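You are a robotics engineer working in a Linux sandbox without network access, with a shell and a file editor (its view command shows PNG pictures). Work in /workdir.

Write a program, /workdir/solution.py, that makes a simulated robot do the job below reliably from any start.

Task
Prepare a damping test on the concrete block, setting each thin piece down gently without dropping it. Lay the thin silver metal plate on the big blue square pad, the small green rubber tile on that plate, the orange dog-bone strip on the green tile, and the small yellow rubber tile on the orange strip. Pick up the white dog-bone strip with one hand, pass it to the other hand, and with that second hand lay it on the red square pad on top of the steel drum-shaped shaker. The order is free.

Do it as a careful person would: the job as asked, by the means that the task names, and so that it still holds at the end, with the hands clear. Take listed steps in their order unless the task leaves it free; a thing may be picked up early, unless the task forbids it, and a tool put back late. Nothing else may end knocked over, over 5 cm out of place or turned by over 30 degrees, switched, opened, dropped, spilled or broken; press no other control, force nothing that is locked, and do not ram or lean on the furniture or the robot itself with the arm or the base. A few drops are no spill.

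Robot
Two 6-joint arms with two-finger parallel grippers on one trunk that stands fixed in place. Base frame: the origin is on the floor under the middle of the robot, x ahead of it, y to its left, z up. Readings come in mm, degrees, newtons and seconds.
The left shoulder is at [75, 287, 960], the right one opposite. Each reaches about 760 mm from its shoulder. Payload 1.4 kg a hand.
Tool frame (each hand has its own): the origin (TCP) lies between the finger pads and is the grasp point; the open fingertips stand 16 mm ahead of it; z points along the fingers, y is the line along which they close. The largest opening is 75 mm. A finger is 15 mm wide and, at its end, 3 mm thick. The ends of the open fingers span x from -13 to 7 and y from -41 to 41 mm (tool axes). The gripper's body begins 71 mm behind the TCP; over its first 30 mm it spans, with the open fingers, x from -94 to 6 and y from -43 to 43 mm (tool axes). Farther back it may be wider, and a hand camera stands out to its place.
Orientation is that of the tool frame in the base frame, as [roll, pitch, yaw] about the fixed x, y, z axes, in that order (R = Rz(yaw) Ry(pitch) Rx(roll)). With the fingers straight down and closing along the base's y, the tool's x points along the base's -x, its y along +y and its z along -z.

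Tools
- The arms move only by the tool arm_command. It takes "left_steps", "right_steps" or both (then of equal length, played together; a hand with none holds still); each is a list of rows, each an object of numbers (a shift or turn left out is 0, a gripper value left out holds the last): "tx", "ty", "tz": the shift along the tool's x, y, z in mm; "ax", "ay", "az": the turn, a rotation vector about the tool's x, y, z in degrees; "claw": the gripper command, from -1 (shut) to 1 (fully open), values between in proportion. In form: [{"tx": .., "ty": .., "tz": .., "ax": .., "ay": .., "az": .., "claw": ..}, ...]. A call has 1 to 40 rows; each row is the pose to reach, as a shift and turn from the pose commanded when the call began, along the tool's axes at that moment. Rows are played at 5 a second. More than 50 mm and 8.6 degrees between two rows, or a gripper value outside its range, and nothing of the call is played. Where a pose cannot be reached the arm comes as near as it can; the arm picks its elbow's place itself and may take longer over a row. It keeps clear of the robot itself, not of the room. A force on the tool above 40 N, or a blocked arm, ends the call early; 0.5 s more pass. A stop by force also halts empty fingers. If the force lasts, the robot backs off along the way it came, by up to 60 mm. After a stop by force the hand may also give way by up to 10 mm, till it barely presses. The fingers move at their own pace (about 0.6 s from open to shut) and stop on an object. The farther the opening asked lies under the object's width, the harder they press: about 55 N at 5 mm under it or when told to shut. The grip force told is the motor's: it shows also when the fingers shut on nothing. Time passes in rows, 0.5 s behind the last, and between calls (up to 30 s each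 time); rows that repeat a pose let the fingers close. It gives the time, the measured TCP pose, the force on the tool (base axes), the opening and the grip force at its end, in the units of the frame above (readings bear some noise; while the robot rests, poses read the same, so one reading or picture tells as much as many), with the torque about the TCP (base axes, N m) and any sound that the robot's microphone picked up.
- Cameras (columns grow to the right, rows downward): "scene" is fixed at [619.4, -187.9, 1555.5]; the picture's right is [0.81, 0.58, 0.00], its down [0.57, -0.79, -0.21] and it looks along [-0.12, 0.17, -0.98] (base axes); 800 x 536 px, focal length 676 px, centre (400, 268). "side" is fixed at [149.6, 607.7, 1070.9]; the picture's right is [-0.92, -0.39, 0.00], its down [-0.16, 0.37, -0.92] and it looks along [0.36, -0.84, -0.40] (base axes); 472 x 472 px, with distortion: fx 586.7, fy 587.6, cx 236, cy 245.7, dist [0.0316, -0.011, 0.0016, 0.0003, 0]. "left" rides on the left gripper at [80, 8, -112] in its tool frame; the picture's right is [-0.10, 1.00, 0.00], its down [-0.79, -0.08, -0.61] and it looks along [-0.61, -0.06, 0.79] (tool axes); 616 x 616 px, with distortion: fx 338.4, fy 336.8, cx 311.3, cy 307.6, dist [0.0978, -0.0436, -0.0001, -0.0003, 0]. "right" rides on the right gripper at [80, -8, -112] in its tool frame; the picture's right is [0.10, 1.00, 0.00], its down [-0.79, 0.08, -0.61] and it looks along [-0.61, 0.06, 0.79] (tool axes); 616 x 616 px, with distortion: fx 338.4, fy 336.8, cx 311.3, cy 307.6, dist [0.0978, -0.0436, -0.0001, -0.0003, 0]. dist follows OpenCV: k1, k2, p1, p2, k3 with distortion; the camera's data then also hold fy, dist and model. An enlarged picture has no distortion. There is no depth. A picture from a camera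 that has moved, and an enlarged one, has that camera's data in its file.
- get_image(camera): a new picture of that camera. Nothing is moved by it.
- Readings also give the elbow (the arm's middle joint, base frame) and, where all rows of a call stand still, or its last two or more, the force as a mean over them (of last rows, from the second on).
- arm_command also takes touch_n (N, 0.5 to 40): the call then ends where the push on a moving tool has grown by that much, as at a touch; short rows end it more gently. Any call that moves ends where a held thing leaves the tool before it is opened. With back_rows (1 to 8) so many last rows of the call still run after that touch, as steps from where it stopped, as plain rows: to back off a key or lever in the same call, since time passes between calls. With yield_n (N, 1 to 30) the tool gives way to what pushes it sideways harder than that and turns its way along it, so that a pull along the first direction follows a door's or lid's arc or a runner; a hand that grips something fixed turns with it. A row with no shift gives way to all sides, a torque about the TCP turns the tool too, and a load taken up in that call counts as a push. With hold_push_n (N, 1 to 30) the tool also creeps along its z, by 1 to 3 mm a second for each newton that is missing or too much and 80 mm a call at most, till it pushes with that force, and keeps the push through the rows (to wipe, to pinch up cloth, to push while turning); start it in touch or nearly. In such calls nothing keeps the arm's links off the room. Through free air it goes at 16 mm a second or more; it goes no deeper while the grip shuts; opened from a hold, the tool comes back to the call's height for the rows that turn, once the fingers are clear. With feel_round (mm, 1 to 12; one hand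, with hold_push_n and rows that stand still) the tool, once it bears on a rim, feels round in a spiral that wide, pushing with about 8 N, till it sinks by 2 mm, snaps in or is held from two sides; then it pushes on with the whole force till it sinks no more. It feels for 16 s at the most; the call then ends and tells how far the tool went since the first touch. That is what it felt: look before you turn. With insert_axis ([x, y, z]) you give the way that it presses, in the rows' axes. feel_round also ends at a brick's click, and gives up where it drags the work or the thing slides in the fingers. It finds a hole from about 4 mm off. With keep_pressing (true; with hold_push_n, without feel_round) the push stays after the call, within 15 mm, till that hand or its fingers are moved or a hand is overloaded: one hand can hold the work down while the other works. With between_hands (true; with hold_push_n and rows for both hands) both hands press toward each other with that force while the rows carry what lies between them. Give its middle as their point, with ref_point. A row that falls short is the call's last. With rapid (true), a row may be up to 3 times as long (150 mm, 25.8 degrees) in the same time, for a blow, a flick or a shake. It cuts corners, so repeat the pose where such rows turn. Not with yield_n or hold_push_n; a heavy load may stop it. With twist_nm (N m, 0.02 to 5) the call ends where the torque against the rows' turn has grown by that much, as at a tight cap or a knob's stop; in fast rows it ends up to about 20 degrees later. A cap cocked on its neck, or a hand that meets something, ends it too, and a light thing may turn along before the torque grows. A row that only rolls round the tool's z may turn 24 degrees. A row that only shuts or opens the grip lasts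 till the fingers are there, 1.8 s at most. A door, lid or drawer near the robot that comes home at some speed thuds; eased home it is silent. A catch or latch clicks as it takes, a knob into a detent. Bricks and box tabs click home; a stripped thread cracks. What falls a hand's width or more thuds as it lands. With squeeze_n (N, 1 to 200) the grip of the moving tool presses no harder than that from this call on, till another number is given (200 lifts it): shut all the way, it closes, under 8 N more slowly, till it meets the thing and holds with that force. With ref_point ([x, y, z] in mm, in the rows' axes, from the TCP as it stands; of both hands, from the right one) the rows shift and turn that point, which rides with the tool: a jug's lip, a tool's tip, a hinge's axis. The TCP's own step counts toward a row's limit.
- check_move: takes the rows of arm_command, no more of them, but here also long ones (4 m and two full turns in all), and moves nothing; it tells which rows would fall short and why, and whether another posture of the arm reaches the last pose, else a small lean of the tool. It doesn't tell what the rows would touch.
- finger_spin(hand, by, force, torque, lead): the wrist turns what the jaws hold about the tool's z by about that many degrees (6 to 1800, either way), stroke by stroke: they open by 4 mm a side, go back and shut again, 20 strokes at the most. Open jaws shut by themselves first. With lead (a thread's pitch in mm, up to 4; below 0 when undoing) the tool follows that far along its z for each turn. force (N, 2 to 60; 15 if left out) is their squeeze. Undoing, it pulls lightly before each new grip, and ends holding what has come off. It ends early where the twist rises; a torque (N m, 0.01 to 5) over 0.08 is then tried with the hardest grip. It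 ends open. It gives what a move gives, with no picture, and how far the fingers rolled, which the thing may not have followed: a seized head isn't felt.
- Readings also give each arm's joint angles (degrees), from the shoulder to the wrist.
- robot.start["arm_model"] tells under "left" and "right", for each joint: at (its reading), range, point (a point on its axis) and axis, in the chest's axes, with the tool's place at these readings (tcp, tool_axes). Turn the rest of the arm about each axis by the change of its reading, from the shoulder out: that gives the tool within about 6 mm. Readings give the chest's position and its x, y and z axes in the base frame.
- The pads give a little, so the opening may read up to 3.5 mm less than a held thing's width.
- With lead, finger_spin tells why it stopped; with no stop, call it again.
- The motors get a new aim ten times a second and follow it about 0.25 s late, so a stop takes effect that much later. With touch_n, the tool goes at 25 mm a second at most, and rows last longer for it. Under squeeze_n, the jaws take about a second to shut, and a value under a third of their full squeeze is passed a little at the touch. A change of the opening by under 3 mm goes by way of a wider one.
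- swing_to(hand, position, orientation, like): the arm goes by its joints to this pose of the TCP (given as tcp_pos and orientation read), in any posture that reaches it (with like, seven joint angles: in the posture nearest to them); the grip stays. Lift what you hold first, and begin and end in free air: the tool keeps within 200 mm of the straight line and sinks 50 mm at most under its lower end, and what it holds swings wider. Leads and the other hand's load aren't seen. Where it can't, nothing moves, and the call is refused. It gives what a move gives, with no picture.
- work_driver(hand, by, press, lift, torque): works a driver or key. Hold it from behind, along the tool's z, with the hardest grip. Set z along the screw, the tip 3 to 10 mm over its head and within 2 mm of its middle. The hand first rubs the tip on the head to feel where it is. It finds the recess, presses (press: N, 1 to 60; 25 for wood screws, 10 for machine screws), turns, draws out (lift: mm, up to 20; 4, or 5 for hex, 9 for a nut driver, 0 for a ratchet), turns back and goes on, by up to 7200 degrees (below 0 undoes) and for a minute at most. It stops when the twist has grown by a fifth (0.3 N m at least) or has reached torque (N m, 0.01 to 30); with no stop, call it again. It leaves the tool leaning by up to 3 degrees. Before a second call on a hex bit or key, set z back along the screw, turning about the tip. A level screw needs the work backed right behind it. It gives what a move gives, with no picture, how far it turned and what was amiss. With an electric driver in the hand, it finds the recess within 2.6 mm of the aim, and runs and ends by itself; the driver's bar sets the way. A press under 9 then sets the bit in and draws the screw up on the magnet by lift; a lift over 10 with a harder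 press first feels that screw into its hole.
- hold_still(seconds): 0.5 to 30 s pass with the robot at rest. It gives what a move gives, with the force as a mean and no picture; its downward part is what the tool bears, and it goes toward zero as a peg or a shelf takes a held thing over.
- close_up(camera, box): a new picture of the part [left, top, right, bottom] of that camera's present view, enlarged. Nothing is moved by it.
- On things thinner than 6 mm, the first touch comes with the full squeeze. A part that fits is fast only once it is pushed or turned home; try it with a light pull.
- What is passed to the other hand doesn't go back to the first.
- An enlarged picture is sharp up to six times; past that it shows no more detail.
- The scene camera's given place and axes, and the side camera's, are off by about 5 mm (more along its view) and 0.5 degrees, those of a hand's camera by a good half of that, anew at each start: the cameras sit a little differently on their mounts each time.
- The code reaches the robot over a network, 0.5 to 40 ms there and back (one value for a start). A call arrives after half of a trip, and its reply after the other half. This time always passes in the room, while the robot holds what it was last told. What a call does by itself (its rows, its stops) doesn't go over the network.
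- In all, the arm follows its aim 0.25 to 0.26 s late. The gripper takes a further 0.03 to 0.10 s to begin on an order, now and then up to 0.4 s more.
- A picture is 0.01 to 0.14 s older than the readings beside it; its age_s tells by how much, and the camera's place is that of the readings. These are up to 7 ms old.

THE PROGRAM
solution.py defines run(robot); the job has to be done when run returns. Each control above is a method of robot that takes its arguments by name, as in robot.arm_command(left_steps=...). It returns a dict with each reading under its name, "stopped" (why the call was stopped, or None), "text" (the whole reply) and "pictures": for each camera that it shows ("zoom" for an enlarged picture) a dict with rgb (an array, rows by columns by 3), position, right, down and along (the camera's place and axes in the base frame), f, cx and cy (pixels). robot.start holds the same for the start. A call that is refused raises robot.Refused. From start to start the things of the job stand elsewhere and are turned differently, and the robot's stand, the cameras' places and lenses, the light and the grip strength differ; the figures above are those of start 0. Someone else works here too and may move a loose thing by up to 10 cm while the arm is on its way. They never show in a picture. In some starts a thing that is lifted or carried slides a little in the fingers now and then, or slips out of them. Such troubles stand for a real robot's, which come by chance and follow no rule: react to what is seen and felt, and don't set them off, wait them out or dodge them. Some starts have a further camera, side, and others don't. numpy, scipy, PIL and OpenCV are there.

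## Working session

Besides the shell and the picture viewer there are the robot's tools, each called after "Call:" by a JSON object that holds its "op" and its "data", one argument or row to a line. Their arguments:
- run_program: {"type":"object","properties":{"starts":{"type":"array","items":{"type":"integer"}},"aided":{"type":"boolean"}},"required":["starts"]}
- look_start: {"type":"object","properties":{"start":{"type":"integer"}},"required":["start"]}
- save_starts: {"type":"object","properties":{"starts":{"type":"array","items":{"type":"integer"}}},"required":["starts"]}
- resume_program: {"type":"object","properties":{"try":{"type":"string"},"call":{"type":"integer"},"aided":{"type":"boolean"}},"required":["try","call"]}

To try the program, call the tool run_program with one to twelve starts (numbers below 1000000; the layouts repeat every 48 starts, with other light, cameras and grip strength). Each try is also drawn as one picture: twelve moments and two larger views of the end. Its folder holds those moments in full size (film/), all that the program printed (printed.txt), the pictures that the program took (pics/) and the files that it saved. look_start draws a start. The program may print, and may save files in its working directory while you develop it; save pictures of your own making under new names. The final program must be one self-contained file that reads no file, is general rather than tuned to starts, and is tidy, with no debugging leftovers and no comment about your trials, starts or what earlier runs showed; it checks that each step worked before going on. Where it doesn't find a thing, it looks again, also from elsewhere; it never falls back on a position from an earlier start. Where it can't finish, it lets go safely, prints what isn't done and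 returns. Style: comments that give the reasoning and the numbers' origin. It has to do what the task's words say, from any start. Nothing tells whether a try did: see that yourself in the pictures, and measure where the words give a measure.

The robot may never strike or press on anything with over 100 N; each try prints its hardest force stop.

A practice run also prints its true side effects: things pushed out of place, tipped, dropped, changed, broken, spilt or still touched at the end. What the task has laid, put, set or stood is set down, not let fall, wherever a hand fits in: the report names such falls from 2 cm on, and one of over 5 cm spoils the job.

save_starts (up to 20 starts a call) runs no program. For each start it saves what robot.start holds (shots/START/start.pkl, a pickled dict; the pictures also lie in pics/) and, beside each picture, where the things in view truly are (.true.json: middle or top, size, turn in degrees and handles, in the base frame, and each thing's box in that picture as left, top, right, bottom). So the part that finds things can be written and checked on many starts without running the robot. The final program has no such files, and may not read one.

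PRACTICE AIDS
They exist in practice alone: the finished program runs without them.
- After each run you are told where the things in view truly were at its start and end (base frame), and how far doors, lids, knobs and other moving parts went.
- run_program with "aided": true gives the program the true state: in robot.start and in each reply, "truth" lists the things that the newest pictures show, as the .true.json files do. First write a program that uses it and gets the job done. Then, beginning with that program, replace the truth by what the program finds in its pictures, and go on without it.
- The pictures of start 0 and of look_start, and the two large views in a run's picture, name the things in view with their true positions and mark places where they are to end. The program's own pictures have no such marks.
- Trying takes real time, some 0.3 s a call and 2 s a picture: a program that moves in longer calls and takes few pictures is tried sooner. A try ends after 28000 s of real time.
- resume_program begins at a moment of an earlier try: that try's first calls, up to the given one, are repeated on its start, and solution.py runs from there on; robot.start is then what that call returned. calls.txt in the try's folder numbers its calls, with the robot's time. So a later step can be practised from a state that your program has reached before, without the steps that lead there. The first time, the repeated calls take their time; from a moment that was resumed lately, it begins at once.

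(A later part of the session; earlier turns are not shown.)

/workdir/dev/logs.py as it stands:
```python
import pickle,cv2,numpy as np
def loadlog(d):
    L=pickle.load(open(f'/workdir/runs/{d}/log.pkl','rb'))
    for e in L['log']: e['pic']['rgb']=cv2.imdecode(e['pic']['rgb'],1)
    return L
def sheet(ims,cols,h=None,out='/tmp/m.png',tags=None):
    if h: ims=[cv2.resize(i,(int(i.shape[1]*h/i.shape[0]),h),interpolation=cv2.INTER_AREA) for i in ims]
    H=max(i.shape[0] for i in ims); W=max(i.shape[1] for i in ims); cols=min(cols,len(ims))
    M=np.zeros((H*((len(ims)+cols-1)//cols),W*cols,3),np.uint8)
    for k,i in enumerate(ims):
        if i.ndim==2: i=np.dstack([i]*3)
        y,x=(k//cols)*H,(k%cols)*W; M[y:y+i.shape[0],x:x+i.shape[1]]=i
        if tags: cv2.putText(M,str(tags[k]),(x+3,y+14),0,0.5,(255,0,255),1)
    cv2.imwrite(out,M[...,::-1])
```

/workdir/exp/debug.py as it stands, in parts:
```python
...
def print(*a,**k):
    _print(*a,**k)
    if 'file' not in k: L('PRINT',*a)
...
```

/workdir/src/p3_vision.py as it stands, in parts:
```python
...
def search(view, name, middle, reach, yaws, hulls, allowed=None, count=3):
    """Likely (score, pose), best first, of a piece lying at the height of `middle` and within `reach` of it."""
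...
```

```bash
cd /workdir && cat src/p2_plan.py
```

```text
# ----------------------------------------------------------------------------
# The pieces. A piece's frame sits in the middle of its underside, x along it.
# ----------------------------------------------------------------------------
SIZE = {"plate": (60, 30, 2), "blue": (70, 70, 20), "red": (70, 70, 20), "green": (44, 44, 16),
        "yellow": (44, 44, 16), "orange": (120, 24, 6), "white": (120, 24, 6)}
STRIPS = ("orange", "white")
TAB_FROM, NECK_TO, NECK_WIDTH = 36.0, 26.4, 8.0  # the dog-bone's outline, from its middle
GOAL = {"plate": "blue", "green": "plate", "orange": "green", "yellow": "orange", "white": "red"}
HOVER = 55.0  # height from which a piece is looked at and approached


def piece_solids(name, M):
    half = np.array(SIZE[name]) / 2
    if name not in STRIPS:
        return [Solid(M @ pose((0, 0, half[2])), half)]
    return [Solid(M @ pose((0, 0, 3)), (60, NECK_WIDTH / 2, 3))] + \
        [Solid(M @ pose((s * 45, 0, 3)), (15, 12, 3)) for s in (-1, 1)]


def piece_spheres(name, M):
    """The piece as small spheres, for a load in the hand."""
    x, y, z = np.array(SIZE[name]) / 2
    r = min(z, 5)
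    points = [(a, b, z) for a in np.linspace(r - x, x - r, int(x / 8) + 2) for b in (r - y, y - r)]
    return np.c_[apply(M, points), np.full(len(points), r)]


class World:
    """What is known to stand where, in the base frame."""

    def __init__(self, bench, pieces):
        self.bench, self.pieces = bench, dict(pieces)
        self.block, self.board = BLOCK.moved(bench), BOARD.moved(bench)
        self.rig = [s.moved(bench) for s in SHAKER + NEIGHBOURS]

    def changed(self, **pieces):
        return World(self.bench, {n: M for n, M in {**self.pieces, **pieces}.items() if M is not None})

    def top(self, name):
        return self.pieces[name] @ pose((0, 0, SIZE[name][2]))

    def upon(self, name):
        """The pieces that lie on this one."""
        solid = piece_solids(name, self.pieces[name])[0]
        return [n for n, M in self.pieces.items() if abs(M[2, 3] - solid.top) < 1 and solid.distance(M[:3, 3]) < 12]

    def ground(self, point):
        """Where a thing let go at a point would land, leaving other pieces aside."""
        tops = [s.top for s in [self.board] + self.rig[:len(SHAKER)] if s.top < point[2] + 5
                and s.distance(np.r_[point[:2], s.top - 1]) < 0]
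        return np.r_[point[:2], max(tops, default=BLOCK_TOP)]

    def gaps(self, arm, q, opening, load=None, skip=(), other=None):
        """Least distances for joints q (n, 6): of the arm from the rig, the trunk and the other arm
        (spheres); of fingers and load from low things; of the rest of the hand from low things
        and the block; of fingers and load from the block."""
        C, r = arm.spheres(q, opening, load)
        C = C.astype(np.float32)
        fine = np.arange(len(r)) < N_FINGER
        if load is not None:
            fine[-len(load):] = True

        def nearest(solids):
            d = np.full(C.shape[:2], 99.0)
            for s in solids:
                # Nothing of an arm lies more than 130 mm from one of these few spheres.
                rows = s.distance(C[:, N_FINGER + 14::9]).min(1) < 230
                if rows.any():
                    d[rows] = np.minimum(d[rows], s.distance(C[rows]) - r)
            return d

        rig = nearest(self.rig).min(1)
        rig = np.minimum(rig, nearest(TRUNK)[:, :N_HAND + len(LINKS[1])].min(1))
        if other is not None:
            rig = np.minimum(rig, sphere_gap((C, r), other))
        low = nearest([self.board] + [s for n, M in self.pieces.items() if n not in skip for s in piece_solids(n, M)])
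        block = nearest([self.block])
        return rig, low[:, fine].min(1), np.minimum(low, block)[:, ~fine].min(1), block[:, fine].min(1)


def sphere_gap(a, b):
    (A, ra), (B, rb) = a, b
    A, B = A.astype(np.float32), B.astype(np.float32)
    d2 = (A * A).sum(-1)[..., :, None] + (B * B).sum(-1)[..., None, :] - 2 * A @ np.swapaxes(B, -1, -2)
    return (np.sqrt(np.maximum(d2, 0)) - (ra[:, None] + rb).astype(np.float32)).min((-1, -2))


# ----------------------------------------------------------------------------
# Grasps. A margin of 1 is ample: 15 mm from the rig, 5 mm between a finger and
# a low thing, 10 mm under the camera and 12 degrees to every joint limit. The
# camera puts the fingertips within about 2 mm and the hand within 1 degree.
# ----------------------------------------------------------------------------
def margin(world, arm, tool, opening, load=None, skip=(), rises=(0, 20, HOVER)):
    """Margin of tool poses (n, 4, 4) and of the way straight up from them."""
    worst = np.ones(len(tool))
    for dz in rises:
        q = arm.inverse(raised(tool, dz))
        worst = np.minimum(worst, arm.room(q) / 12)
        live = worst > 0
        if live.any():
            rig, fine, body, _ = world.gaps(arm, q[live], opening, load, skip)
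            worst[live] = np.minimum.reduce([worst[live], rig / 15, fine / 5, body / 10])
    return worst


def grip_pose(heading, along, height, tilt, lean=0.0, skew=0.0):
    """Tool pose in a piece's frame. The fingers close across the heading, their tips `along` it from
    the middle and `height` over the underside; the hand tilts forward, leans sideways, and is skewed."""
    along, height, tilt = np.broadcast_arrays(along, height, tilt)
    height = height + 5 * np.abs(np.sin(np.radians(tilt)))  # the tip is 10 mm long
    return turn(2, heading) @ pose(np.stack([along, 0 * along, height], -1)) @ turn(2, skew) @ turn(0, lean) \
        @ turn(1, 180 - tilt) @ pose((-2, 0, -16))


class Grasp:
    """One way to hold a piece. A leaning or skewed hand turns the piece square as it shuts."""

    def __init__(self, name, heading, along, tilt, lean=0.0, skew=0.0):
        self.name, self.heading, self.along, self.tilt, self.lean, self.skew = name, heading, along, tilt, lean, skew
        self.width = SIZE[name][1 if heading % 180 == 0 else 0]
        if name in STRIPS and abs(along) < NECK_TO:
            self.width = NECK_WIDTH
        self.opening = min(self.width + 13, 75)
        # Thin pieces are taken with the tips on the block, tiles with the tips well above their underside.
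        self.height = 4.0 if SIZE[name][2] > 10 else 0.0
        self.cost = abs(lean) / 70 + abs(skew) / 100 + 0.25 * (self.width > 50)
        if name == "plate":
            self.cost += abs(tilt) / 150  # upright tips bear on the 2 mm edge with their whole length
        else:
            # A hand that leans well back leaves room for the other hand on the white strip.
            self.cost += abs(tilt - (30 if name == "white" else 15)) / 400
        if name in STRIPS:
            self.cost += 0.04 * (abs(along) > 50)
        else:
            self.cost += abs(along) / 100

    def key(self):
        return self.along, self.tilt, self.heading % 180 if self.name == "plate" else 0

    def lift(self):
        """How far the middle between the tips rises when the lower tip of a leaning hand is on the block."""
        return (self.opening / 2 + 3) * abs(np.sin(np.radians(self.lean)))

    def tool(self):
        return grip_pose(self.heading, self.along, self.height + self.lift(), self.tilt, self.lean, self.skew)

    def hold(self, reached=None):
        """The piece in tool axes once it is held; by the plan, or by the tool pose that was reached."""
        square = grip_pose(self.heading, self.along, self.height, self.tilt)
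        miss = np.zeros(3) if reached is None else apply(inv(square) @ reached, TIP) - TIP
        return inv(square @ pose(miss * (1, 0, 1)))


def grasp_choices(name):
    tilts = np.arange(-20, 61, 5.0)
    if name not in STRIPS:
        return [Grasp(name, h, a, t, 0, k) for h in (0, 90, 180, 270) for a in (0, -7, 7) for t in tilts
                for k in (0, -10, 10)]
    # A lean of 16 degrees on the neck, or 8 on a tab, leaves the upper finger 3 of the 6 mm to bear on.
    return [Grasp(name, h, a, t, lean, k) for h in (0, 180) for a in (-53, -47, -16, -8, 0, 8, 16, 47, 53)
            for t in tilts for lean in ((0, -8, 8, -16, 16) if abs(a) < NECK_TO else (0, -8, 8))
            for k in (0, -10, 10, -20, 20)]


def ranked_picks(world, name, arm, shunned=()):
    """The best pick for each way of holding the piece, as (score, grasp), best first."""
    grasps = [g for g in grasp_choices(name) if (arm.side, g.heading) + g.key() not in shunned]
    H, A, Z, T, L, K, cost, opening = np.array([(g.heading, g.along, g.height + g.lift(), g.tilt, g.lean, g.skew,
                                                 g.cost, g.opening) for g in grasps]).T
    tools = world.pieces[name] @ grip_pose(H, A, Z, T, L, K)
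    score = np.minimum(arm.room(arm.inverse(tools)) / 12, 1) - cost
    best = {}
    order = [i for i in np.argsort(-score) if score[i] > -0.3]
    for start in range(0, len(order), 300):
        chunk = np.array([i for i in order[start:start + 300] if score[i] > best.get(grasps[i].key(), (-9,))[0]], int)
        if best and score[order[start]] < max(s for s, _ in best.values()) - 0.35:
            break
        for w in np.unique(opening[chunk]):
            ids = chunk[opening[chunk] == w]
            for i, m in zip(ids, margin(world, arm, tools[ids], w, skip=(name,))):
                if m > 0.15 and m - cost[i] > best.get(grasps[i].key(), (-9,))[0]:
                    best[grasps[i].key()] = (m - cost[i], grasps[i])
    return sorted(best.values(), key=lambda e: -e[0])


def ranked_lays(world, name, arm, hold, width, spot):
    """Ways to lay a held piece on a spot, as (score, pose of the piece), best first."""
    yaws = np.arange(0, 360, 10.0)
    # A strip may lie a little short of the red pad's middle where the arm reaches no farther.
    shorts = (0, 8, 16, 22) if name == "white" and spot[2, 3] > TABLE_TOP else (0,)
    lays = []
    for short in shorts:
        places = pose(spot[:3, 3]) @ turn(2, yaws) @ pose((short * np.sign(inv(hold)[0, 3]), 0, 0))
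        tools = places @ inv(hold)
        under = [n for n, M in world.pieces.items() if norm(M[:2, 3] - spot[:2, 3]) < 25 and M[2, 3] < spot[2, 3]]
        m = margin(world, arm, tools, width + 10, piece_spheres(name, hold), skip=[name] + under)
        m -= short / 80 + np.abs(arm.inverse(tools)[:, 5]) / 1500
        if name == "white" and "red" in under:  # a finger close beside the pad would push it as it opens
            tips = apply(tools, finger_spheres(width + 10)[::len(FINGER_POINTS), :3])
            m -= 0.15 * ramp(piece_solids("red", world.pieces["red"])[0].distance(tips).min(1), 8, 3)
        if name == "yellow":  # a camera that looks along the strip tells best whether the tile is over its neck
            m *= 1 - 0.25 * np.abs(tools[:, :3, 1] @ spot[:3, 0])
        lays += [(s, M) for s, M in zip(m, places) if s > 0]
        if lays and max(s for s, _ in lays) > 0.8:
            break
    return sorted(lays, key=lambda e: -e[0])


def plan_move(world, arms, name, shunned=()):
    """Best (score, arm, grasp) to take a piece to its goal with one hand, or None."""
    best = None
    picks = [(s, arm, g) for arm in arms for s, g in ranked_picks(world, name, arm, shunned)]
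    for score, arm, g in sorted(picks, key=lambda e: -e[0]):
        if best and score <= best[0]:
            break
        lays = ranked_lays(world, name, arm, g.hold(), g.width, world.top(GOAL[name]))
        if lays:
            score -= 1 - lays[0][0]
            if not best or score > best[0]:
                best = (score, arm, g)
    return best


def free_lay(world, arm, name, hold, width):
    """Pose in which a held piece can be put down on a free part of the block, or None."""
    x, y = (a.ravel() for a in np.meshgrid(np.arange(-210, 150, 20.0), np.arange(-260, 261, 20.0)))
    points = apply(world.bench, np.c_[x, y, np.full(len(x), BLOCK_TOP)])
    things = world.rig + [world.board] + [s for n, M in world.pieces.items() for s in piece_solids(n, M)]
    free = np.min([s.distance(points) for s in things], 0)
    free = np.minimum(free, 15 - Solid(world.block.place, world.block.half + (0, 0, 99)).distance(points))
    far = norm(points[:, :2] - YAW_AXIS[arm.side][:2], axis=1)
    best = 0, None
    for i in np.argsort(far - 4 * np.minimum(free, 75))[:25]:
        for score, M in ranked_lays(world, name, arm, hold, width, pose(points[i])):
            spheres = piece_spheres(name, M)[:, :3]
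            if score > best[0] and min(s.distance(spheres).min() for s in things) > 15:
                best = score, M
        if best[0] > 0.7:
            break
    return best[1]


# ----------------------------------------------------------------------------
# The handover
# ----------------------------------------------------------------------------
BACK_OFF = 45.0  # a hand comes to the strip, and leaves it, along its fingers from this far


def second_grasps(world, arm):
    """Ways of holding the white strip by a tab with which this hand can lay it on the red pad."""
    found = []
    for along in (-48, -54):
        for tilt in np.arange(20, 96, 5.0):
            g = Grasp("white", 0, along, tilt)
            lays = ranked_lays(world, "white", arm, g.hold(), g.width, world.top("red"))
            if lays:
                # Beyond a tilt of 40 degrees the hand's camera sees the strip nearly edge-on.
                found.append((lays[0][0] - g.cost - np.clip(tilt - 35, 0, 15) / 75, along, tilt))
    return found


def plan_handover(world, giver, taker, hold, width, seconds):
    """Best (score, pose of the strip, the taker's grasp) for a strip that the giver holds, or None."""
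    rest = np.array([0, 30, 90, 0, 0, 0.0])
    hand = N_FINGER + len(PALM)

    def hand_spheres(tool, opening):
        C, r = giver.spheres(rest, opening)
        return apply(tool @ inv(giver.forward(rest)), C[:hand]), r[:hand]

    pairs = []
    for score, along, tilt in seconds:
        for heading in (0, 180):
            g = Grasp("white", heading, along, tilt)
            gap = min(sphere_gap(hand_spheres(inv(hold), width + 16), hand_spheres(g.tool() @ pose((0, 0, -d)), 44))
                      for d in (0, BACK_OFF / 2))
            pairs.append((score - max(0, 1 - gap / 18), g))
    # The strip is passed over the block and low, so that it comes to no harm should it slip.
    X, Y, Z, W = [a.ravel() for a in np.meshgrid(np.arange(250, 600, 30.0), np.arange(-270, 271, 30.0),
                                                 (625.0, 665.0, 720.0, 800.0), np.arange(0, 360, 15.0))]
    places = pose(np.c_[X, Y, Z]) @ turn(2, W)
    inside = -Solid(world.block.place, world.block.half + (0, 0, 2000)).distance(places[:, :3, 3])
    cost = (Z - 625) / 700 + 0.3 * np.clip(1 - inside / 50, 0, 1.5) + np.clip(-inside, 0, 400) / 2000
    room = np.minimum(giver.room(giver.inverse(places @ inv(hold))) / 15, 1)
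    best = None
    for pair_score, g in sorted(pairs, key=lambda e: -e[0])[:6]:
        if best and pair_score <= best[0] or pair_score < -0.3:
            break
        bound = np.minimum(room, taker.room(taker.inverse(places @ g.tool())) / 15)
        order = [i for i in np.argsort(cost - bound)[:900] if bound[i] > 0.3]
        for start in range(0, len(order), 100):
            ids = np.array(order[start:start + 100])
            if best and pair_score + bound[ids[0]] - 1 - cost[ids[0]] <= best[0]:
                break
            m, bodies = bound[ids], []
            for arm, tool, w in ((giver, inv(hold), width + 16), (taker, g.tool(), 44)):
                for d in (BACK_OFF, 0):
                    q = arm.inverse(places[ids] @ tool @ pose((0, 0, -d)))
                    m = np.minimum.reduce([m, arm.room(q) / 15] + [x / 22 for x in world.gaps(arm, q, w, skip=("white",))])
                bodies.append(arm.spheres(q, w))
            for a, b in (bodies, bodies[::-1]):
                m = np.minimum(m, sphere_gap((a[0][:, hand:], a[1][hand:]), b) / 25)
            i = np.argmax(m - cost[ids])
            if m[i] > 0.3 and (not best or pair_score + m[i] - 1 - cost[ids[i]] > best[0]):
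                best = (pair_score + m[i] - 1 - cost[ids[i]], places[ids[i]], g)
    return best


def plan_white(world, arms, shunned=()):
    """Best (score, giver, grasp) for the white strip, or None."""
    best = None
    for giver, taker in (arms, arms[::-1]):
        picks = [(s - 0.3 * (g.along > -TAB_FROM), g) for s, g in ranked_picks(world, "white", giver, shunned)]
        seconds = second_grasps(world, taker) if picks else []
        for score, g in sorted(picks, key=lambda e: -e[0])[:8] if seconds else []:
            if best and score + max(seconds)[0] - 1 <= best[0] + 0.05:
                break
            handover = plan_handover(world, giver, taker, g.hold(), g.width, seconds)
            if handover and (not best or score + handover[0] - 1 > best[0]):
                best = (score + handover[0] - 1, giver, g)
    return best


# ----------------------------------------------------------------------------
# Paths: straight legs in (x, y, z, heading, lean, tilt), so a load stays level
# ----------------------------------------------------------------------------
def to_coordinates(arm, tool):
    heading, lean, pitch = Rotation.from_matrix(tool[:3, :3]).as_euler("ZXY", degrees=True)
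    azimuth = arm.inverse(tool)[0]
    return np.r_[tool[:3, 3], azimuth + wrap(heading - azimuth), lean, wrap(180 - pitch)]


def from_coordinates(c):
    return pose(c[..., :3]) @ turn(2, c[..., 3]) @ turn(0, c[..., 4]) @ turn(1, 180 - c[..., 5])


def path_length(c):
    step = np.diff(c, axis=-2)
    return np.maximum(norm(step[..., :3], axis=-1), 4 * norm(step[..., 3:], axis=-1))


def plan_path(world, arm, start, goal, opening, load=None, other=None):
    """Corners of a path between two tool poses, or None. It keeps 30 mm from everything where it can,
    and otherwise hardly less than its two ends do."""
    a, b = to_coordinates(arm, start), to_coordinates(arm, goal)

    def gaps_along(corners, spacing):
        """A degree to a joint's limit counts as 4 mm."""
        t = np.linspace(0, 1, 5 + int(np.median(path_length(corners).max(1)) / spacing))[:, None]
        c = np.concatenate([corners[:, i, None] * (1 - t) + corners[:, i + 1, None] * t for i in range(3)], 1)
        q = arm.inverse(from_coordinates(c.reshape(-1, 6)))
        gap = np.stack(world.gaps(arm, q, opening, load, (), other) + (arm.room(q) * 4,))
        return gap.reshape(5, len(corners), -1), c

    straight, home = np.linspace(a, b, 4), to_coordinates(arm, resting_pose(world, arm))
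    ends = gaps_along(straight[None], 999)[0][:, :, [0, -1], None]
    rng = np.random.default_rng(0)
    # The corners are varied at random, ever less; from the straight way, and then from one that goes round by home.
    for best in (straight, np.array([a, (a + 2 * home) / 3, (b + 2 * home) / 3, b])):
        for scatter in (0, 1, 1, 1, .6, .6, .3, .3, .15, 1.5, 1, .5, .3, .15):
            corners = np.repeat(best[None], 1 if scatter == 0 else 30, 0)
            shared = rng.normal(size=(len(corners) - 1, 1, 6))
            corners[1:, 1:3] += scatter * (shared + 0.7 * rng.normal(size=(len(corners) - 1, 2, 6))) * (50, 50, 45, 12, 2, 7)
            gap, c = gaps_along(corners, 35)
            way = np.c_[np.zeros(len(c)), np.cumsum(path_length(c), 1)]
            wanted = np.minimum(30, np.minimum(ends[:, :, 0] + 0.15 * way, ends[:, :, 1] + 0.15 * (way[:, -1:] - way)) - 2)
            short = np.maximum(wanted - gap, 0).max(0)
            # A load is kept over the block, where it comes to no harm should it slip.
            astray = (load is not None) * world.block.distance(c[..., :3] * (1, 1, 0) + (0, 0, 100)).clip(0).mean(1)
            i = np.argmin(way[:, -1] + 25 * short.max(1) + 60 * short.mean(1) + 6 * astray)
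            best = corners[i]
            if short[i].max() < (4 if scatter != .15 else 12):
                break
        if (gaps_along(best[None], 10)[0].min((1, 2)) > np.minimum(10, ends.min((1, 2, 3)) - 4)).all():
            return best
    return None


def way_up(world, arm, tool, opening, load):
    """Corners of a path that lifts a piece by 30 mm: straight up, or first a little aside, away from what
    stands close by or overhangs it."""
    shifts = np.vstack([np.zeros(3)] + [d * turn(2, np.arange(0, 360, 45))[:, :3, 0] for d in (10, 20)])
    paths = np.tile(to_coordinates(arm, tool), (len(shifts), 6, 1))
    paths[:, 1:, :3] += shifts[:, None]
    paths[:, :, 2] += (0, 5, 11, 17, 23, 30)
    q = arm.inverse(from_coordinates(paths[:, 1:].reshape(-1, 6)))
    gap = np.min(world.gaps(arm, q, opening, load)[:3] + (arm.room(q) * 4,), 0).reshape(len(shifts), -1).min(1)
    return paths[np.argmax(np.minimum(gap, 5) - norm(shifts, axis=1) / 6), [0, 1, -1]]


# ----------------------------------------------------------------------------
# Places to look from, and to wait at
# ----------------------------------------------------------------------------
EYE = np.array([80.0, 0.0, -112.0])  # the hand camera, in tool axes; it looks 37.6 degrees towards -x


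def off_centre(tool, point):
    """Degrees between a point and the middle of the free part of the hand's picture, above the fingertips."""
    ray = apply(inv(tool), [point])[:, 0] - EYE
    return np.degrees(np.arccos(ray @ turn(1, -19)[:3, 2] / norm(ray, axis=-1)))


def clearance(world, arm, tools, opening, load=None, skip=()):
    """Least gap at each tool pose; 4 mm stand for a degree to a joint's limit."""
    q = arm.inverse(tools)
    gap = arm.room(q) * 4
    live = gap > 0
    if live.any():
        gap[live] = np.minimum.reduce((gap[live],) + world.gaps(arm, q[live], opening, load, skip))
    return gap


def standoff(world, arm, tool, point, opening, load=None, wanted=35.0):
    """A pose above `tool` that shows a point and is safe while the arm's error is not yet measured there."""
    back, aside, up, tilt = (a.ravel() for a in np.meshgrid((0, 30, 60, 100), (-60, -30, 0, 30, 60), (40, 55, 80, 120), (0, 15)))
    c = to_coordinates(arm, tool)
    shift = np.c_[-back, aside, up] @ turn(2, c[3])[:3, :3].T
    tools = from_coordinates(c + np.c_[shift, 0 * up, 0 * up, -tilt])
    cost = np.maximum(wanted - clearance(world, arm, tools, opening, load), 0) \
        + norm(shift, axis=1) / 12 + tilt / 4 + np.maximum(off_centre(tools, point) - 10, 0)
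    cost += 12 * (norm(tools[:, :3, 3] - arm.tool()[:3, 3], axis=1) < 25)  # a second look is taken from elsewhere
    return tools[np.argmin(cost)]


def vantage(world, arms, point):
    """(arm, tool pose) from which a hand camera has a clear view of the block round a point, or None."""
    heading, down, far = (a.ravel() for a in np.meshgrid(np.arange(0, 360, 15.0), (45, 57, 70), (260, 330, 400)))
    sight = (turn(2, heading) @ turn(1, down))[:, :3, 0]
    tools = pose(point - far[:, None] * sight) @ turn(2, heading) @ turn(1, 109 + down) @ pose(-EYE)
    line = point + (0, 0, 10) - np.linspace(0.1, 1, 12)[:, None, None] * far[:, None] * sight
    free = np.min([s.distance(line).min(0) for s in world.rig + TRUNK], 0)
    options = []
    for arm in arms:
        gap = clearance(world, arm, tools, 75)
        score = np.where((gap > 25) & (free > 3), np.minimum(gap, 45) + np.minimum(free, 40) / 2 + down / 5 - far / 25, -99)
        options.append((score.max(), arm, tools[score.argmax()]))
    score, arm, tool = max(options, key=lambda e: e[0])
    return (arm, tool) if score > -99 else None


def resting_pose(world, arm):
    """High, near its own shoulder and turned away from the other arm."""
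    outward = np.arange(-20, 51, 10.0)
    q = np.array([(a * (1 if arm.side == "left" else -1), 5, 95, 70, 0, 0) for a in outward])
    tools = arm.forward(q)
    return tools[np.argmax(np.minimum(world.gaps(arm, q, 75)[0], 70) - np.abs(outward - 20) / 2)]
```

```bash
cd /workdir && cut -c1-230 runs/016_start34/trace.txt | head -90
```

```text
[  2   1.6] look0S - re1.0/1.0 bl0.9/1.0 gr1.0/1.0 ye1.0/1.0 or1.0/1.0 wh1.0/1.0 pl0.9/1.0 bo0.6/0.5 bl->[393.5   3.4 550. ] gr->[443.6 138.3 550. ] ye->[485.1  27.5 572. ] or->[646.2 127.5 550. ] wh->[551.7 147.3 550. ] pl->[ 390
[  2   1.6] look1S l bl1.0/1.0 gr0.9/1.0 ye1.0/1.0 or1.0/1.0 wh1.0/1.0 pl0.8/1.0 bo0.7/0.5 tip[ 242.5  125.9 1004.9] d[-0.3 14.8  1.7 -2.4  2.2 -1.8] 1.0s
[  2   1.6] look2S r re0.8/0.2 bl1.0/1.0 gr1.0/1.0 ye0.9/1.0 wh0.9/0.8 pl0.9/1.0 bo1.0/0.3 tip[ 292.9 -146.8 1007.1] d[ 3.4 -5.4 -0.6  2.2  0.  -2.7] 0.8s
[  2   1.6] == pick  white left {'heading': 0.0, 'along': -47.0, 'tilt': 40.0, 'lean': 0.0, 'skew': 0.0}
[  2   1.6]   path least99 0.0s kind0 ends99,99
[  3  16.0]   move r len258 miss[-0.4  0.6 -1.6][-0.1  0.2 -0.1] F[-1.1  0.9 -1.2] w74.9
[  3  16.0]   path least40 0.0s kind3 ends99,40
[  4  20.4]   move l len482 miss[ 0.4 -1.5  1.4][-0.1  0.1  0.2] F[-0.6  0.3  0.9] w36.9
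[  5  20.4] look3S l gr1.0/0.6 ye1.0/0.5 or1.0/0.6 wh1.0/1.0 bo0.9/0.1 tip[512.2 138.2 591.2] d[-9.2 -8.2  7.   0.7  1.2  0.3] 1.0s
[  6  23.6]   move l len32 miss[ 1.1 -1.   1. ][ 0.2 -0.1 -0. ] F[ 0.   0.4 -1.8] w36.9
[  7  23.6] look4  l gr1.0/1.0 ye0.9/0.5 or0.6/0.5 wh0.2/0.9 tip[499.9 147.2 563.5] d[ 0.6  0.3 -0.6 -0.   0.1  0.1] 0.3s
[  7  23.6] TROUBLE the white piece is gone from its place
[  7  23.6] PRINT Setback: the white piece is gone from its place.
[  8  25.0]   grip l 48.9 -> 48.9 0.0N moved[ 1.2 -0.   0.4]
[  9  27.8]   move l len40 miss[-1.6  1.2 -2.8][-0.1  0.3  0.1] F[ 1.8 -0.7 -1.1] w48.9
[ 10  27.8] look5S l gr1.0/0.7 ye1.0/0.5 or0.9/0.8 wh0.9/1.0 bo0.9/0.1 tip[498.8 148.1 600.6] d[-0.6 -0.3 -0.2  0.  -0.   0. ] wh->[542.9  84.7 550. ][ -8.5 -62.7   0.   -0.    0.    6.8] 1.8s
[ 10  27.8] == pick  white left {'heading': 0.0, 'along': -47.0, 'tilt': 35.0, 'lean': -8.0, 'skew': -10.0}
[ 10  27.8]   path least41 0.0s kind1 ends43,41
[ 11  36.3]   move l len39 miss[-0.4  0.2 -1.2][-0.2 -0.2 -0.1] F[ 1.8 -2.2 -2.6] w36.9
[ 12  36.3] look6S l gr1.0/0.7 ye1.0/1.0 or1.0/0.8 wh1.0/1.0 bo0.9/0.2 tip[492.3 110.3 605.9] d[ 0.5  0.4  0.1  0.   0.1 -0. ] 0.8s
[ 13  39.5]   move l len51 miss[-1.4  1.2  0.1][-0.2  0.2  0.1] F[ 1.6 -0.6 -2.4] w36.9
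[ 14  39.5] look7  l bl1.0/0.3 gr1.0/1.0 ye0.9/0.8 or1.0/0.5 wh0.9/0.8 bo0.7/0.2 tip[490.3  82.1 564.7] d[-0.   2.   0.4 -0.2 -0.  -0.1] 0.4s
[ 15  41.7]   move l len4 miss[-0.5  0.3 -0.6][ 0.1  0.4 -0. ] F[-1.1  0.1  0.5] w36.9
[ 16  43.8]   move l len11 miss[-0.6  0.   0.9][-0.1  0.1  0.1] F[-3.7  2.6  6.1] w36.9
[ 17  44.7]   touch l borne True calls2 miss[-0.7  0.1  0.6] F[-4.6  2.8  8.2]
[ 18  44.7] look8  l bl1.0/0.2 gr1.0/0.8 ye0.8/0.7 or1.0/0.4 wh0.9/0.8 bo0.6/0.2 tip[491.4  79.3 553.7] d[-1.2  0.  -0.1  0.1 -0.1 -0.1] 0.4s
[ 19  46.3]   grip l 0 -> 0.0 39.6N moved[ 4.2 -0.6 -0.6]
[ 19  46.3] TROUBLE the fingers shut to 0 mm on the white piece
[ 19  46.3] PRINT Setback: the fingers shut to 0 mm on the white piece.
[ 20  47.4]   grip l 12.0 -> 12.1 0.3N moved[ 0.   0.1 -0.6]
[ 21  50.1]   move l len40 miss[-1.4  2.3  0.2][-0.2  0.3  0. ] F[-0.9  0.8  0.1] w12.0
[ 22  50.1] look9S l bl1.0/0.2 gr1.0/0.8 ye0.9/1.0 or0.9/0.7 wh0.9/0.7 bo0.8/0.2 tip[492.5  81.4 591.4] d[ 1.  -0.3 -0.1  0.1  0.1  0. ] wh->[549.8  60.6 550. ][  4.1 -24.1  -0.    0.    0.   -4.7] 2.1s
[ 22  50.1] PRINT Setback: no hand can take the white piece.
[ 22  50.1] PRINT Setback: no hand can take the white piece.
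[ 22  50.1] PRINT Setback: no hand can take the white piece.
[ 22  50.1] PRINT Setback: no hand can take the white piece.
[ 22  50.1] PRINT Setback: no hand can take the white piece.
[ 22  50.1] PRINT Setback: no hand can take the white piece.
[ 22  50.1] == pick  plate right {'heading': 0.0, 'along': 0.0, 'tilt': 10.0, 'lean': 0.0, 'skew': 0.0}
[ 22  50.1]   path least24 0.0s kind1 ends24,99
[ 23  61.5]   move l len520 miss[-0.  -1.7 -0.8][0.2 0.3 0.1] F[-3.4 -1.4 -3.1] w12.0
[ 23  61.5]   path least38 0.0s kind1 ends99,38
[ 24  65.7]   move r len476 miss[ 2.4 -0.8  0.7][ 0.1 -0.2  0.2] F[ 2.8  1.6 -2.5] w43.1
[ 25  65.7] look10S r bl1.0/0.3 ye0.2/0.1 pl1.0/1.0 bo0.9/0.2 tip[ 371.8 -134.3  590.7] d[-1.5 -4.1 -0.2  0.1  0.6  0.2] 0.7s
[ 26  68.6]   move r len40 miss[-0.3 -0.4  0.4][-0.   0.  -0.1] F[ 0.4  0.5 -0.9] w43.1
[ 27  68.6] look11  r bl1.0/0.3 pl0.9/1.0 bo1.0/0.2 tip[ 383.6 -155.4  559.2] d[-0.2  0.6 -0.2 -0.  -0.   0. ] 0.3s
[ 28  71.1]   move r len9 miss[0.6 0.3 1.2][-0.  -0.1 -0. ] F[-1.3 -0.6  2.2] w43.1
[ 30  72.9]   touch r borne True calls3 miss[ 0.6 -0.3 -0.1] F[-3.5 -1.1  7. ]
[ 31  72.9] look12  r bl1.0/0.3 pl0.9/1.0 bo1.0/0.2 tip[ 384.6 -155.   550.1] d[-0.6  0.6 -0.4  0.1 -0.1 -0.1] 0.3s
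[ 32  74.4]   grip r 0 -> 28.9 51.6N moved[0.4 0.5 0.3]
[ 33  76.9]   move r len30 miss[-3.4 -0.4 -1.5][-0.2  0.4 -0.1] F[ 0.  -0.3 -0.5] w28.9
[ 34  76.9] look13  r bl1.0/0.5 gr0.1/0.1 bo1.0/0.1 *pl0.9/0.8 tip[ 381.6 -155.2  578.1] d[ 0.2 -0.4  0.5  0.   0.   0. ] dhold[-0.   0.1  0.7 -0.1  0.6 -0.2] off[ -10.2 -157.2    8.4] lev[-0.9  0.2] 0.3s
[ 34  76.9] == lay plate right
[ 34  76.9]   path least28 0.3s kind3 ends28,29
[ 35  81.9]   move r len276 miss[-0.1  0.2  1.3][-0.1  0.1 -0.1] F[-5.  -5.1  3.6] w28.9
[ 36  81.9] look14S r bl1.0/0.6 ye0.9/0.2 bo0.6/0.1 *pl0.9/0.8 tip[393.7   1.4 598.5] d[-0.8 -2.2  2.6  0.   0.1 -0.1] dhold[-0.8  0.   0.1 -0.1 -1.1  0.1] off[ 1.5 -0.2 28.9] lev[ 1.  -0.1] 0.5s
[ 37  84.5]   move r len22 miss[ 1.6 -0.1 -0.2][ 0.1 -0.1  0.2] F[ 0.4 -0.3  0.1] w28.9
[ 38  84.5] look15  r bl1.0/0.5 ye1.0/0.1 bo0.8/0.1 *pl0.9/0.8 tip[393.1   1.9 575.9] d[ 0.2  0.4  0.3  0.   0.  -0.1] dhold[-0.1  0.   0.1 -0.1 -0.1 -0. ] off[0.8 0.3 6.4] lev[ 0.1 -0.1] 0.3s
[ 39  86.5]   move r len2 miss[0.2 0.7 0.3][-0.  -0.2 -0.2] F[ 0.8  0.9 -0.3] w28.9
[ 40  88.2]   move r len5 miss[-0.6 -1.5  0.7][ 0.1  0.1 -0.1] F[-3.  -2.6  2.4] w28.9
[ 41  89.2]   touch r borne True calls2 miss[-0.7 -1.2  0.3] F[-4.3 -3.4  6.2]
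[ 42  89.9]   relax r by[-0.2  1.4  1. ] lag[ 0.5 -0.1  0.  -0.6 -0.4  0.4]
[ 43  89.9] look16  r bl1.0/0.6 ye1.0/0.1 bo0.8/0.1 *pl0.8/0.8 tip[391.6   1.2 570.5] d[-0.  -0.8  0.2  0.   0.   0. ] dhold[ 0.9  0.  -0.3 -0.   0.8 -0. ] off[0.  0.2 0.7] lev[-0.9 -0.1] 0.3s
[ 44  91.3]   grip r 40 -> 40.1 0.0N moved[ 0.1  0.1 -0. ]
[ 45  94.0]   move r len40 miss[-2.6 -2.1 -4.9][-0.   0.3  0. ] F[-1.3 -0.8 -0.1] w40.1
[ 46  94.0] look17S r bl1.0/0.8 ye1.0/0.3 pl0.9/1.0 bo0.8/0.1 tip[389.2  -1.1 605.6] d[-0.2 -0.   0.1  0.  -0.  -0. ] 0.5s
[ 46  94.0] == pick  green left {'heading': 0.0, 'along': 0.0, 'tilt': 15.0, 'lean': 0.0, 'skew': 0.0}
[ 46  94.0]   path least29 0.0s kind0 ends32,99
[ 47  99.5]   move r len550 miss[-0.2 -0.1 -2.9][0.1 0.5 0.1] F[ 4.1 -2.2  0.1] w40.1
[ 47  99.5]   path least43 0.0s kind1 ends99,43
[ 48 103.7]   move l len462 miss[ 0.6  1.6 -1.8][ 0.1  0.2 -0. ] F[ 2.6 -1.5 -2. ] w57.2
[ 49 103.7] look18S l bl1.0/0.2 gr1.0/1.0 ye0.7/0.7 or0.9/0.3 wh1.0/0.9 tip[439.7 138.9 606. ] d[-0.6  0.4  1.3 -0.  -0.1 -0. ] 0.6s
[ 50 106.6]   move l len29 miss[1.4 0.1 1.8][ 0.2 -0.  -0.3] F[ 2.9 -1.  -2.2] w57.2
[ 51 106.6] look19  l bl0.6/0.2 gr1.0/1.0 ye1.0/0.6 or1.0/0.2 wh1.0/0.8 tip[439.8 136.  579. ] d[ 0.9 -0.7 -0.4 -0.  -0.1  0.1] 0.3s
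[ 52 108.7]   move l len3 miss[ 1.1  0.4 -0.2][-0.1 -0.1 -0. ] F[-2.7  0.2  2.6] w57.2
[ 53 111.2]   move l len22 miss[-1.2 -0.7  0.5][ 0.2  0.  -0. ] F[ 0.2  0.  -1.6] w57.2
[ 54 111.2] look20  l gr1.0/1.0 ye1.0/0.4 or1.0/0.2 wh0.8/0.6 tip[438.  137.2 554.2] d[-0.6  1.   0.2 -0.1 -0.  -0.1] 0.3s
[ 55 113.2]   grip l 0 -> 42.9 52.2N moved[0.6 0.6 0.1]
[ 56 115.7]   move l len30 miss[-2.2  0.3 -1.4][-0.1  0.1  0.2] F[ 1.4  0.  -0.6] w42.9
[ 57 115.7] look21  l bl0.8/0.2 ye1.0/0.6 or1.0/0.1 wh1.0/1.0 bo0.7/0.1 *gr1.0/0.7 tip[436.1 137.8 583. ] d[-0.5 -0.2 -0.1  0.1 -0.  -0. ] dhold[ 0.5 -0.1  0.2  0.5  0.8 -0.2] off[ 46.9 136.8   6.9] lev[-1.   0.5] 0.3s
[ 57 115.7] == lay green left
[ 57 115.7]   path least30 0.3s kind0 ends31,33
[ 58 121.9]   move l len448 miss[-1.2  0.  -0.3][ 0.1  0.4 -0. ] F[ 1.4 -2.1 -2.2] w42.9
[ 59 121.9] look22S l bl1.0/0.7 ye0.9/0.8 or1.0/0.2 wh1.0/1.0 pl0.9/0.6 bo1.0/0.3 *gr1.0/0.7 tip[385.7   8.2 604.4] d[ 2.5 -2.   0.5  0.1  0.2  0.2] dhold[-0.3  0.   0.1  0.1 -0.2 -0. ] off[-5.3  1.2 28.4] lev[-0.3 -0.1] 0.7s
[ 60 124.8]   move l len22 miss[ 0.1 -0.1  0.2][-0.1  0.1  0. ] F[-2.2  2.4  0.2] w42.9
[ 61 124.8] look23  l bl1.0/0.7 ye1.0/0.6 or1.0/0.2 wh0.9/1.0 pl0.9/0.2 bo0.8/0.2 *gr1.0/0.7 tip[391.4   8.  583.2] d[-0.4  0.7 -0.2 -0.  -0.  -0. ] dhold[-0.1 -0.  -0.1  0.1 -1.  -0. ] off[0.4 1.2 7.2] lev[1.  0.2] 0.3s
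[ 62 126.9]   move l len4 miss[-1.2  0.5 -0.4][-0.1  0.2  0.1] F[ 0.7 -0.3 -1.6] w42.9
[ 63 128.6]   move l len1 miss[-0.3 -0.5 -0.2][0.  0.1 0. ] F[-3.2  3.   2.1] w42.9
[ 64 130.4]   move l len5 miss[0.4 1.1 0.2][-0.  -0.1 -0.1] F[-3.8  2.5  3.7] w42.9
[ 65 131.3]   touch l borne True calls2 miss[ 0.7  1.4 -0.1] F[-3.1  3.8  6.1]
```

```bash
cd /workdir && python3 dev/ov.py 3 520 0 016_start34:7,8,9 2>&1 | tail -3; cat dev/ov.py; grep -n "PRINT\|==" runs/016_start34/trace.txt | cut -c1-150 | tail -32
```

```text
import sys,cv2,glob; sys.path.insert(0,'/workdir/dev')
from logs import sheet
# usage: ov.py COLS HEIGHT CROP(0/1) run:n,n,n ...
ims=[];tags=[]
for a in sys.argv[4:]:
    r,ns=a.split(':'); d=sorted(glob.glob(f'/workdir/runs/*{r}'))[-1]
    for n in ns.split(','):
        for k in (range(int(n.split('-')[0]),int(n.split('-')[1])+1) if '-' in n else [int(n)]):
            im=cv2.imread(f'{d}/o{k:03d}.jpg')[...,::-1]
            if sys.argv[3]=='1' and im.shape[0]==616: im=im[30:410,118:498]
            ims.append(im); tags.append(f'{r}:{k}')
sheet(ims,int(sys.argv[1]),int(sys.argv[2]),tags=tags)
4:[  2   1.6] == pick  white left {'heading': 0.0, 'along': -47.0, 'tilt': 40.0, 'lean': 0.0, 'skew': 0.0}
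13:[  7  23.6] PRINT Setback: the white piece is gone from its place.
17:[ 10  27.8] == pick  white left {'heading': 0.0, 'along': -47.0, 'tilt': 35.0, 'lean': -8.0, 'skew': -10.0}
29:[ 19  46.3] PRINT Setback: the fingers shut to 0 mm on the white piece.
33:[ 22  50.1] PRINT Setback: no hand can take the white piece.
34:[ 22  50.1] PRINT Setback: no hand can take the white piece.
35:[ 22  50.1] PRINT Setback: no hand can take the white piece.
36:[ 22  50.1] PRINT Setback: no hand can take the white piece.
37:[ 22  50.1] PRINT Setback: no hand can take the white piece.
38:[ 22  50.1] PRINT Setback: no hand can take the white piece.
39:[ 22  50.1] == pick  plate right {'heading': 0.0, 'along': 0.0, 'tilt': 10.0, 'lean': 0.0, 'skew': 0.0}
53:[ 34  76.9] == lay plate right
67:[ 46  94.0] == pick  green left {'heading': 0.0, 'along': 0.0, 'tilt': 15.0, 'lean': 0.0, 'skew': 0.0}
81:[ 57 115.7] == lay green left
96:[ 70 136.2] == pick  orange left {'heading': 180.0, 'along': -16.0, 'tilt': 30.0, 'lean': 16.0, 'skew': 0.0}
112:[ 85 161.7] == lay orange left
126:[ 97 183.1] == pick  yellow left {'heading': 0.0, 'along': -7.0, 'tilt': 45.0, 'lean': 0.0, 'skew': -10.0}
139:[108 200.4] == lay yellow left
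154:[121 221.9] PRINT Setback: no hand can take the white piece.
155:[121 221.9] PRINT Setback: no hand can take the white piece.
156:[121 221.9] PRINT Setback: no hand can take the white piece.
157:[121 221.9] PRINT Setback: no hand can take the white piece.
158:[121 221.9] PRINT Setback: no hand can take the white piece.
159:[121 221.9] PRINT Setback: no hand can take the white piece.
160:[121 221.9] PRINT Setback: no hand can take the white piece.
161:[121 221.9] PRINT Setback: no hand can take the white piece.
162:[121 221.9] == finish 
166:[123 236.4] PRINT Not done: the white piece does not lie on the red one.
167:[123 236.4] PRINT calls 123 looks 43 cpu 64
```

View /tmp/m.png

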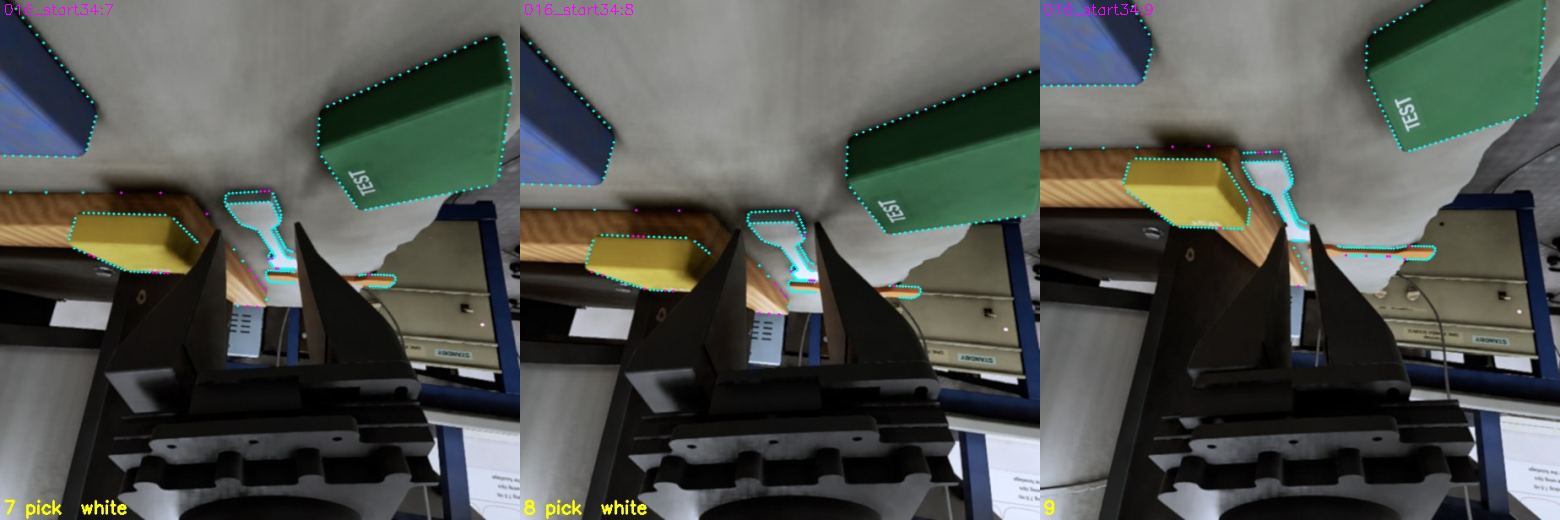

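```bash
cd /workdir && cat > dev/grips.py <<'EOF'
import sys,glob,re,collections
st=collections.defaultdict(list)
for f in sorted(glob.glob('/workdir/runs/0*_start*/trace.txt')):
    r=f.split('/')[-2]
    if int(r[:3])<int(sys.argv[1]): continue
    cur=None
    for l in open(f):
        m=re.search(r"== pick +(\w+) (\w+) (\{.*\})",l)
        if m: cur=(m.group(1),eval(m.group(3))); tz=None
        elif '==' in l: cur=None
        m=re.search(r'look\d+.* tip\[([^\]]*)\]',l)
        if m and cur: tz=float(m.group(1).split()[2])
        m=re.search(r'grip . 0 -> ([\d.]+) .*moved\[([^\]]*)\]',l)
        if m and cur:
            n,g=cur; kind=n if n not in('white','orange') else ('tab' if abs(g['along'])>30 else 'neck')
            st[(kind,abs(g['lean']))].append((r,float(m.group(1)),tz,g['tilt'],g['skew'],m.group(2))); cur=None
for k,v in sorted(st.items()):
    print(k,len(v),'fails',[x for x in v if x[1]<5])
    if k[1]: 
        for x in v: print('    ',x)
EOF
python3 dev/grips.py 12; sed -n 1,215p src/p1_model.py | grep -n "TIP\|FINGER\|BOARD\|BLOCK" | head -30
```

```text
('green', 0.0) 50 fails []
('neck', 0.0) 10 fails []
('neck', 8.0) 5 fails []
     ('013_start0', 6.7, 553.1, 35.0, 0.0, '1.9 0.  1.4')
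     ('013_start5', 6.8, 555.2, 15.0, 0.0, '0.7 0.2 0.4')
     ('015_start29', 7.0, 551.7, 15.0, 0.0, ' 0.6 -0.2 -0.5')
     ('015_start32', 7.0, 551.6, 15.0, 0.0, ' 2.7 -0.3  0.3')
     ('016_start43', 6.8, 552.0, 30.0, 0.0, ' 4.1 -1.7  1.3')
('neck', 16.0) 8 fails []
     ('013_start8', 7.0, 555.1, 25.0, -10.0, ' 1.1 -0.4 -0.3')
     ('015_start31', 6.9, 554.3, 20.0, 0.0, ' 0.7 -0.1 -0.4')
     ('015_start34', 6.6, 552.4, 35.0, 0.0, ' 0.5 -1.4  0.8')
     ('015_start37', 6.8, 553.7, 15.0, 0.0, '1.7 0.3 0.3')
     ('016_start34', 6.5, 553.2, 30.0, 0.0, ' 1.9 -1.2  1.7')
     ('016_start39', 6.3, 553.3, 20.0, 0.0, '1.8 0.2 0.5')
     ('016_start40', 6.5, 554.1, 20.0, 0.0, ' 4.4 -2.1 -0.3')
     ('016_start45', 6.7, 553.9, 15.0, 0.0, ' 3.5 -1.8  1.2')
('plate', 0.0) 53 fails [('015_start31', 0.1, 550.6, 45.0, 0.0, '2.8 0.6 1.2'), ('015_start31', 0.2, 553.0, 40.0, 0.0, ' 0.7 -0.3 -0.2')]
('tab', 0.0) 72 fails []
('tab', 8.0) 5 fails [('016_start34', 0.0, 553.7, 35.0, -10.0, ' 4.2 -0.6 -0.6')]
     ('013_start11', 22.9, 553.8, 35.0, 0.0, '1.2 0.6 0.1')
     ('013_start4', 22.6, 553.6, 30.0, 0.0, ' 0.5 -0.4 -0.2')
     ('016_start34', 0.0, 553.7, 35.0, -10.0, ' 4.2 -0.6 -0.6')
     ('016_start38', 22.9, 547.7, 55.0, 0.0, ' 3.6 -0.4  1.2')
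     ('016_start44', 22.7, 552.7, 25.0, 0.0, ' 3.2 -1.3 -0.3')
('yellow', 0.0) 48 fails []
148:FINGER_OUTLINE = np.array([(7, 16), (-4, 16), (-15, 4), (-30, -13), (-52, -31), (-94, -52), (-94, -71), (7, -71)], float)
149:TIP = np.array([7.0, 0.0, 16.0])  # the fingers' lowest corner whenever the hand leans forward
150:FINGER_POINTS = np.array([(6, 15), (-3, 15), (5, 7), (-10, 7), (4, -2), (-18, -2), (3, -13), (-12, -13), (-27, -14),
162:    half = (3 + (16 - FINGER_POINTS[:, 1]) * 21 / 73) / 2
163:    return np.vstack([np.c_[FINGER_POINTS[:, 0], s * (opening / 2 + half), FINGER_POINTS[:, 1], half] for s in (-1, 1)])
166:N_FINGER = 2 * len(FINGER_POINTS)
167:N_HAND = N_FINGER + len(PALM) + len(LINKS[2])
204:BLOCK_TOP, BOARD_TOP, TABLE_TOP = 550.0, 572.0, 886.0
205:BLOCK = box((-253, 283), (-546, 292), (0, BLOCK_TOP), -1.9)
206:BOARD = box((-135, 135), (-172.5, 172.5), (BLOCK_TOP, BOARD_TOP))
207:SHAKER = [box((-108, 108), (118, 131), (BOARD_TOP, 875)), box((-108, 108), (-131, -118), (BOARD_TOP, 875)),
208:          box((-108, 108), (-131, 131), (BOARD_TOP, 586)), drum(107, (600, 864)), drum(36, (864, TABLE_TOP)),
210:BLOWER = box((170, 285), (10, 170), (BLOCK_TOP, 650), -1.9)
212:              box((-235, -5), (-535, -275), (BLOCK_TOP, 730), -1.9),   # sweep controller
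213:              box((125, 185), (-440, -255), (BLOCK_TOP, 730), -1.9),   # sensor posts
```

```bash
cd /workdir && cat > dev/moves.py <<'EOF'
import sys,glob,re
import numpy as np
for f in sorted(glob.glob('/workdir/runs/0*_start*/trace.txt')):
    r=f.split('/')[-2]
    if int(r[:3])<int(sys.argv[1]): continue
    step=''
    for l in open(f):
        if '==' in l: step=l[11:40].strip()
        for m in re.finditer(r' (\w\w)->\[([^\]]*)\]\[([^\]]*)\]',l):
            d=np.array(m.group(3).split(),float)
            if np.hypot(*d[:2])>12: print(r,l[:20].strip(),step,m.group(1),m.group(2),d[[0,1,2,5]])
        if 'LOST' in l: print(r,l[:20].strip(),step,re.findall('LOST \w+',l))
EOF
python3 dev/moves.py 12
```

```text
012_start10 [ 99 207.4] look35S == pick  orange left {'headi or 295.6 451.5 550.  [-54.6  73.   -0.   -0.4]
013_start5 [  5  21.9] look3S l == pick  white left {'headin wh 480.4 132.9 550.  [  49.6   17.6    0.  -177.8]
014_start23 [ 70 144.2] look24S == pick  green left {'headin gr 498.7 104.6 550.  [ 18.8 -53.8   0.   -0.4]
014_start24 [ 70 147.8] look24S == pick  green left {'headin gr 502.5  88.7 550.  [59.8  4.3  0.  -4.9]
014_start26 [ 43  96.2] look16S == pick  plate right {'headi ye 451.1  84.9 550.  [ 41.9  58.9 -22.    0.6]
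014_start26 [ 55 117.9] look20S == lay plate right ye 461.4  14.  572.  [-42.8 -57.5  22.   -0.1]
015_start31 [ 45  97.1] look16S == pick  plate right {'headi pl  658.7 -182.4  550.  [-82.4   3.7  -0.   -1.4]
015_start36 [ 76 156.1] look26S == pick  green left {'headin gr 396.8 109.6 550.  [-42.9  29.5  -0.    3. ]
015_start36 [136 263.2] look44S == lay orange right ye 420.8  16.4 550.  [-57.   -8.9 -22.    5.6]
015_start37 [ 74 143.5] look24S == pick  green right {'headi gr 376.3  50.2 550.  [ 47.6 -35.9  -0.   -2.9]
016_start34 [ 10  27.8] look5S l == pick  white left {'headin wh 542.9  84.7 550.  [ -8.5 -62.7   0.    6.8]
016_start34 [ 22  50.1] look9S l == pick  white left {'headin wh 549.8  60.6 550.  [  4.1 -24.1  -0.   -4.7]
016_start36 [  5  20.7] look3S l == pick  white left {'headin wh 523.4 134.3 550.  [-66.8  -0.1   0.    0.1]
016_start45 [  4  16.9] look3S l == pick  white left {'headin wh 470.  183.4 550.  [59.3 -3.8  0.   0.4]
016_start46 [ 50 100.2] look16S == pick  plate right {'headi pl  716.1 -262.9  550.  [-47.1 -17.5   0.    0.1]/workdir/dev/moves.py:12: SyntaxWarning: invalid escape sequence '\w'
  if 'LOST' in l: print(r,l[:20].strip(),step,re.findall('LOST \w+',l))
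```

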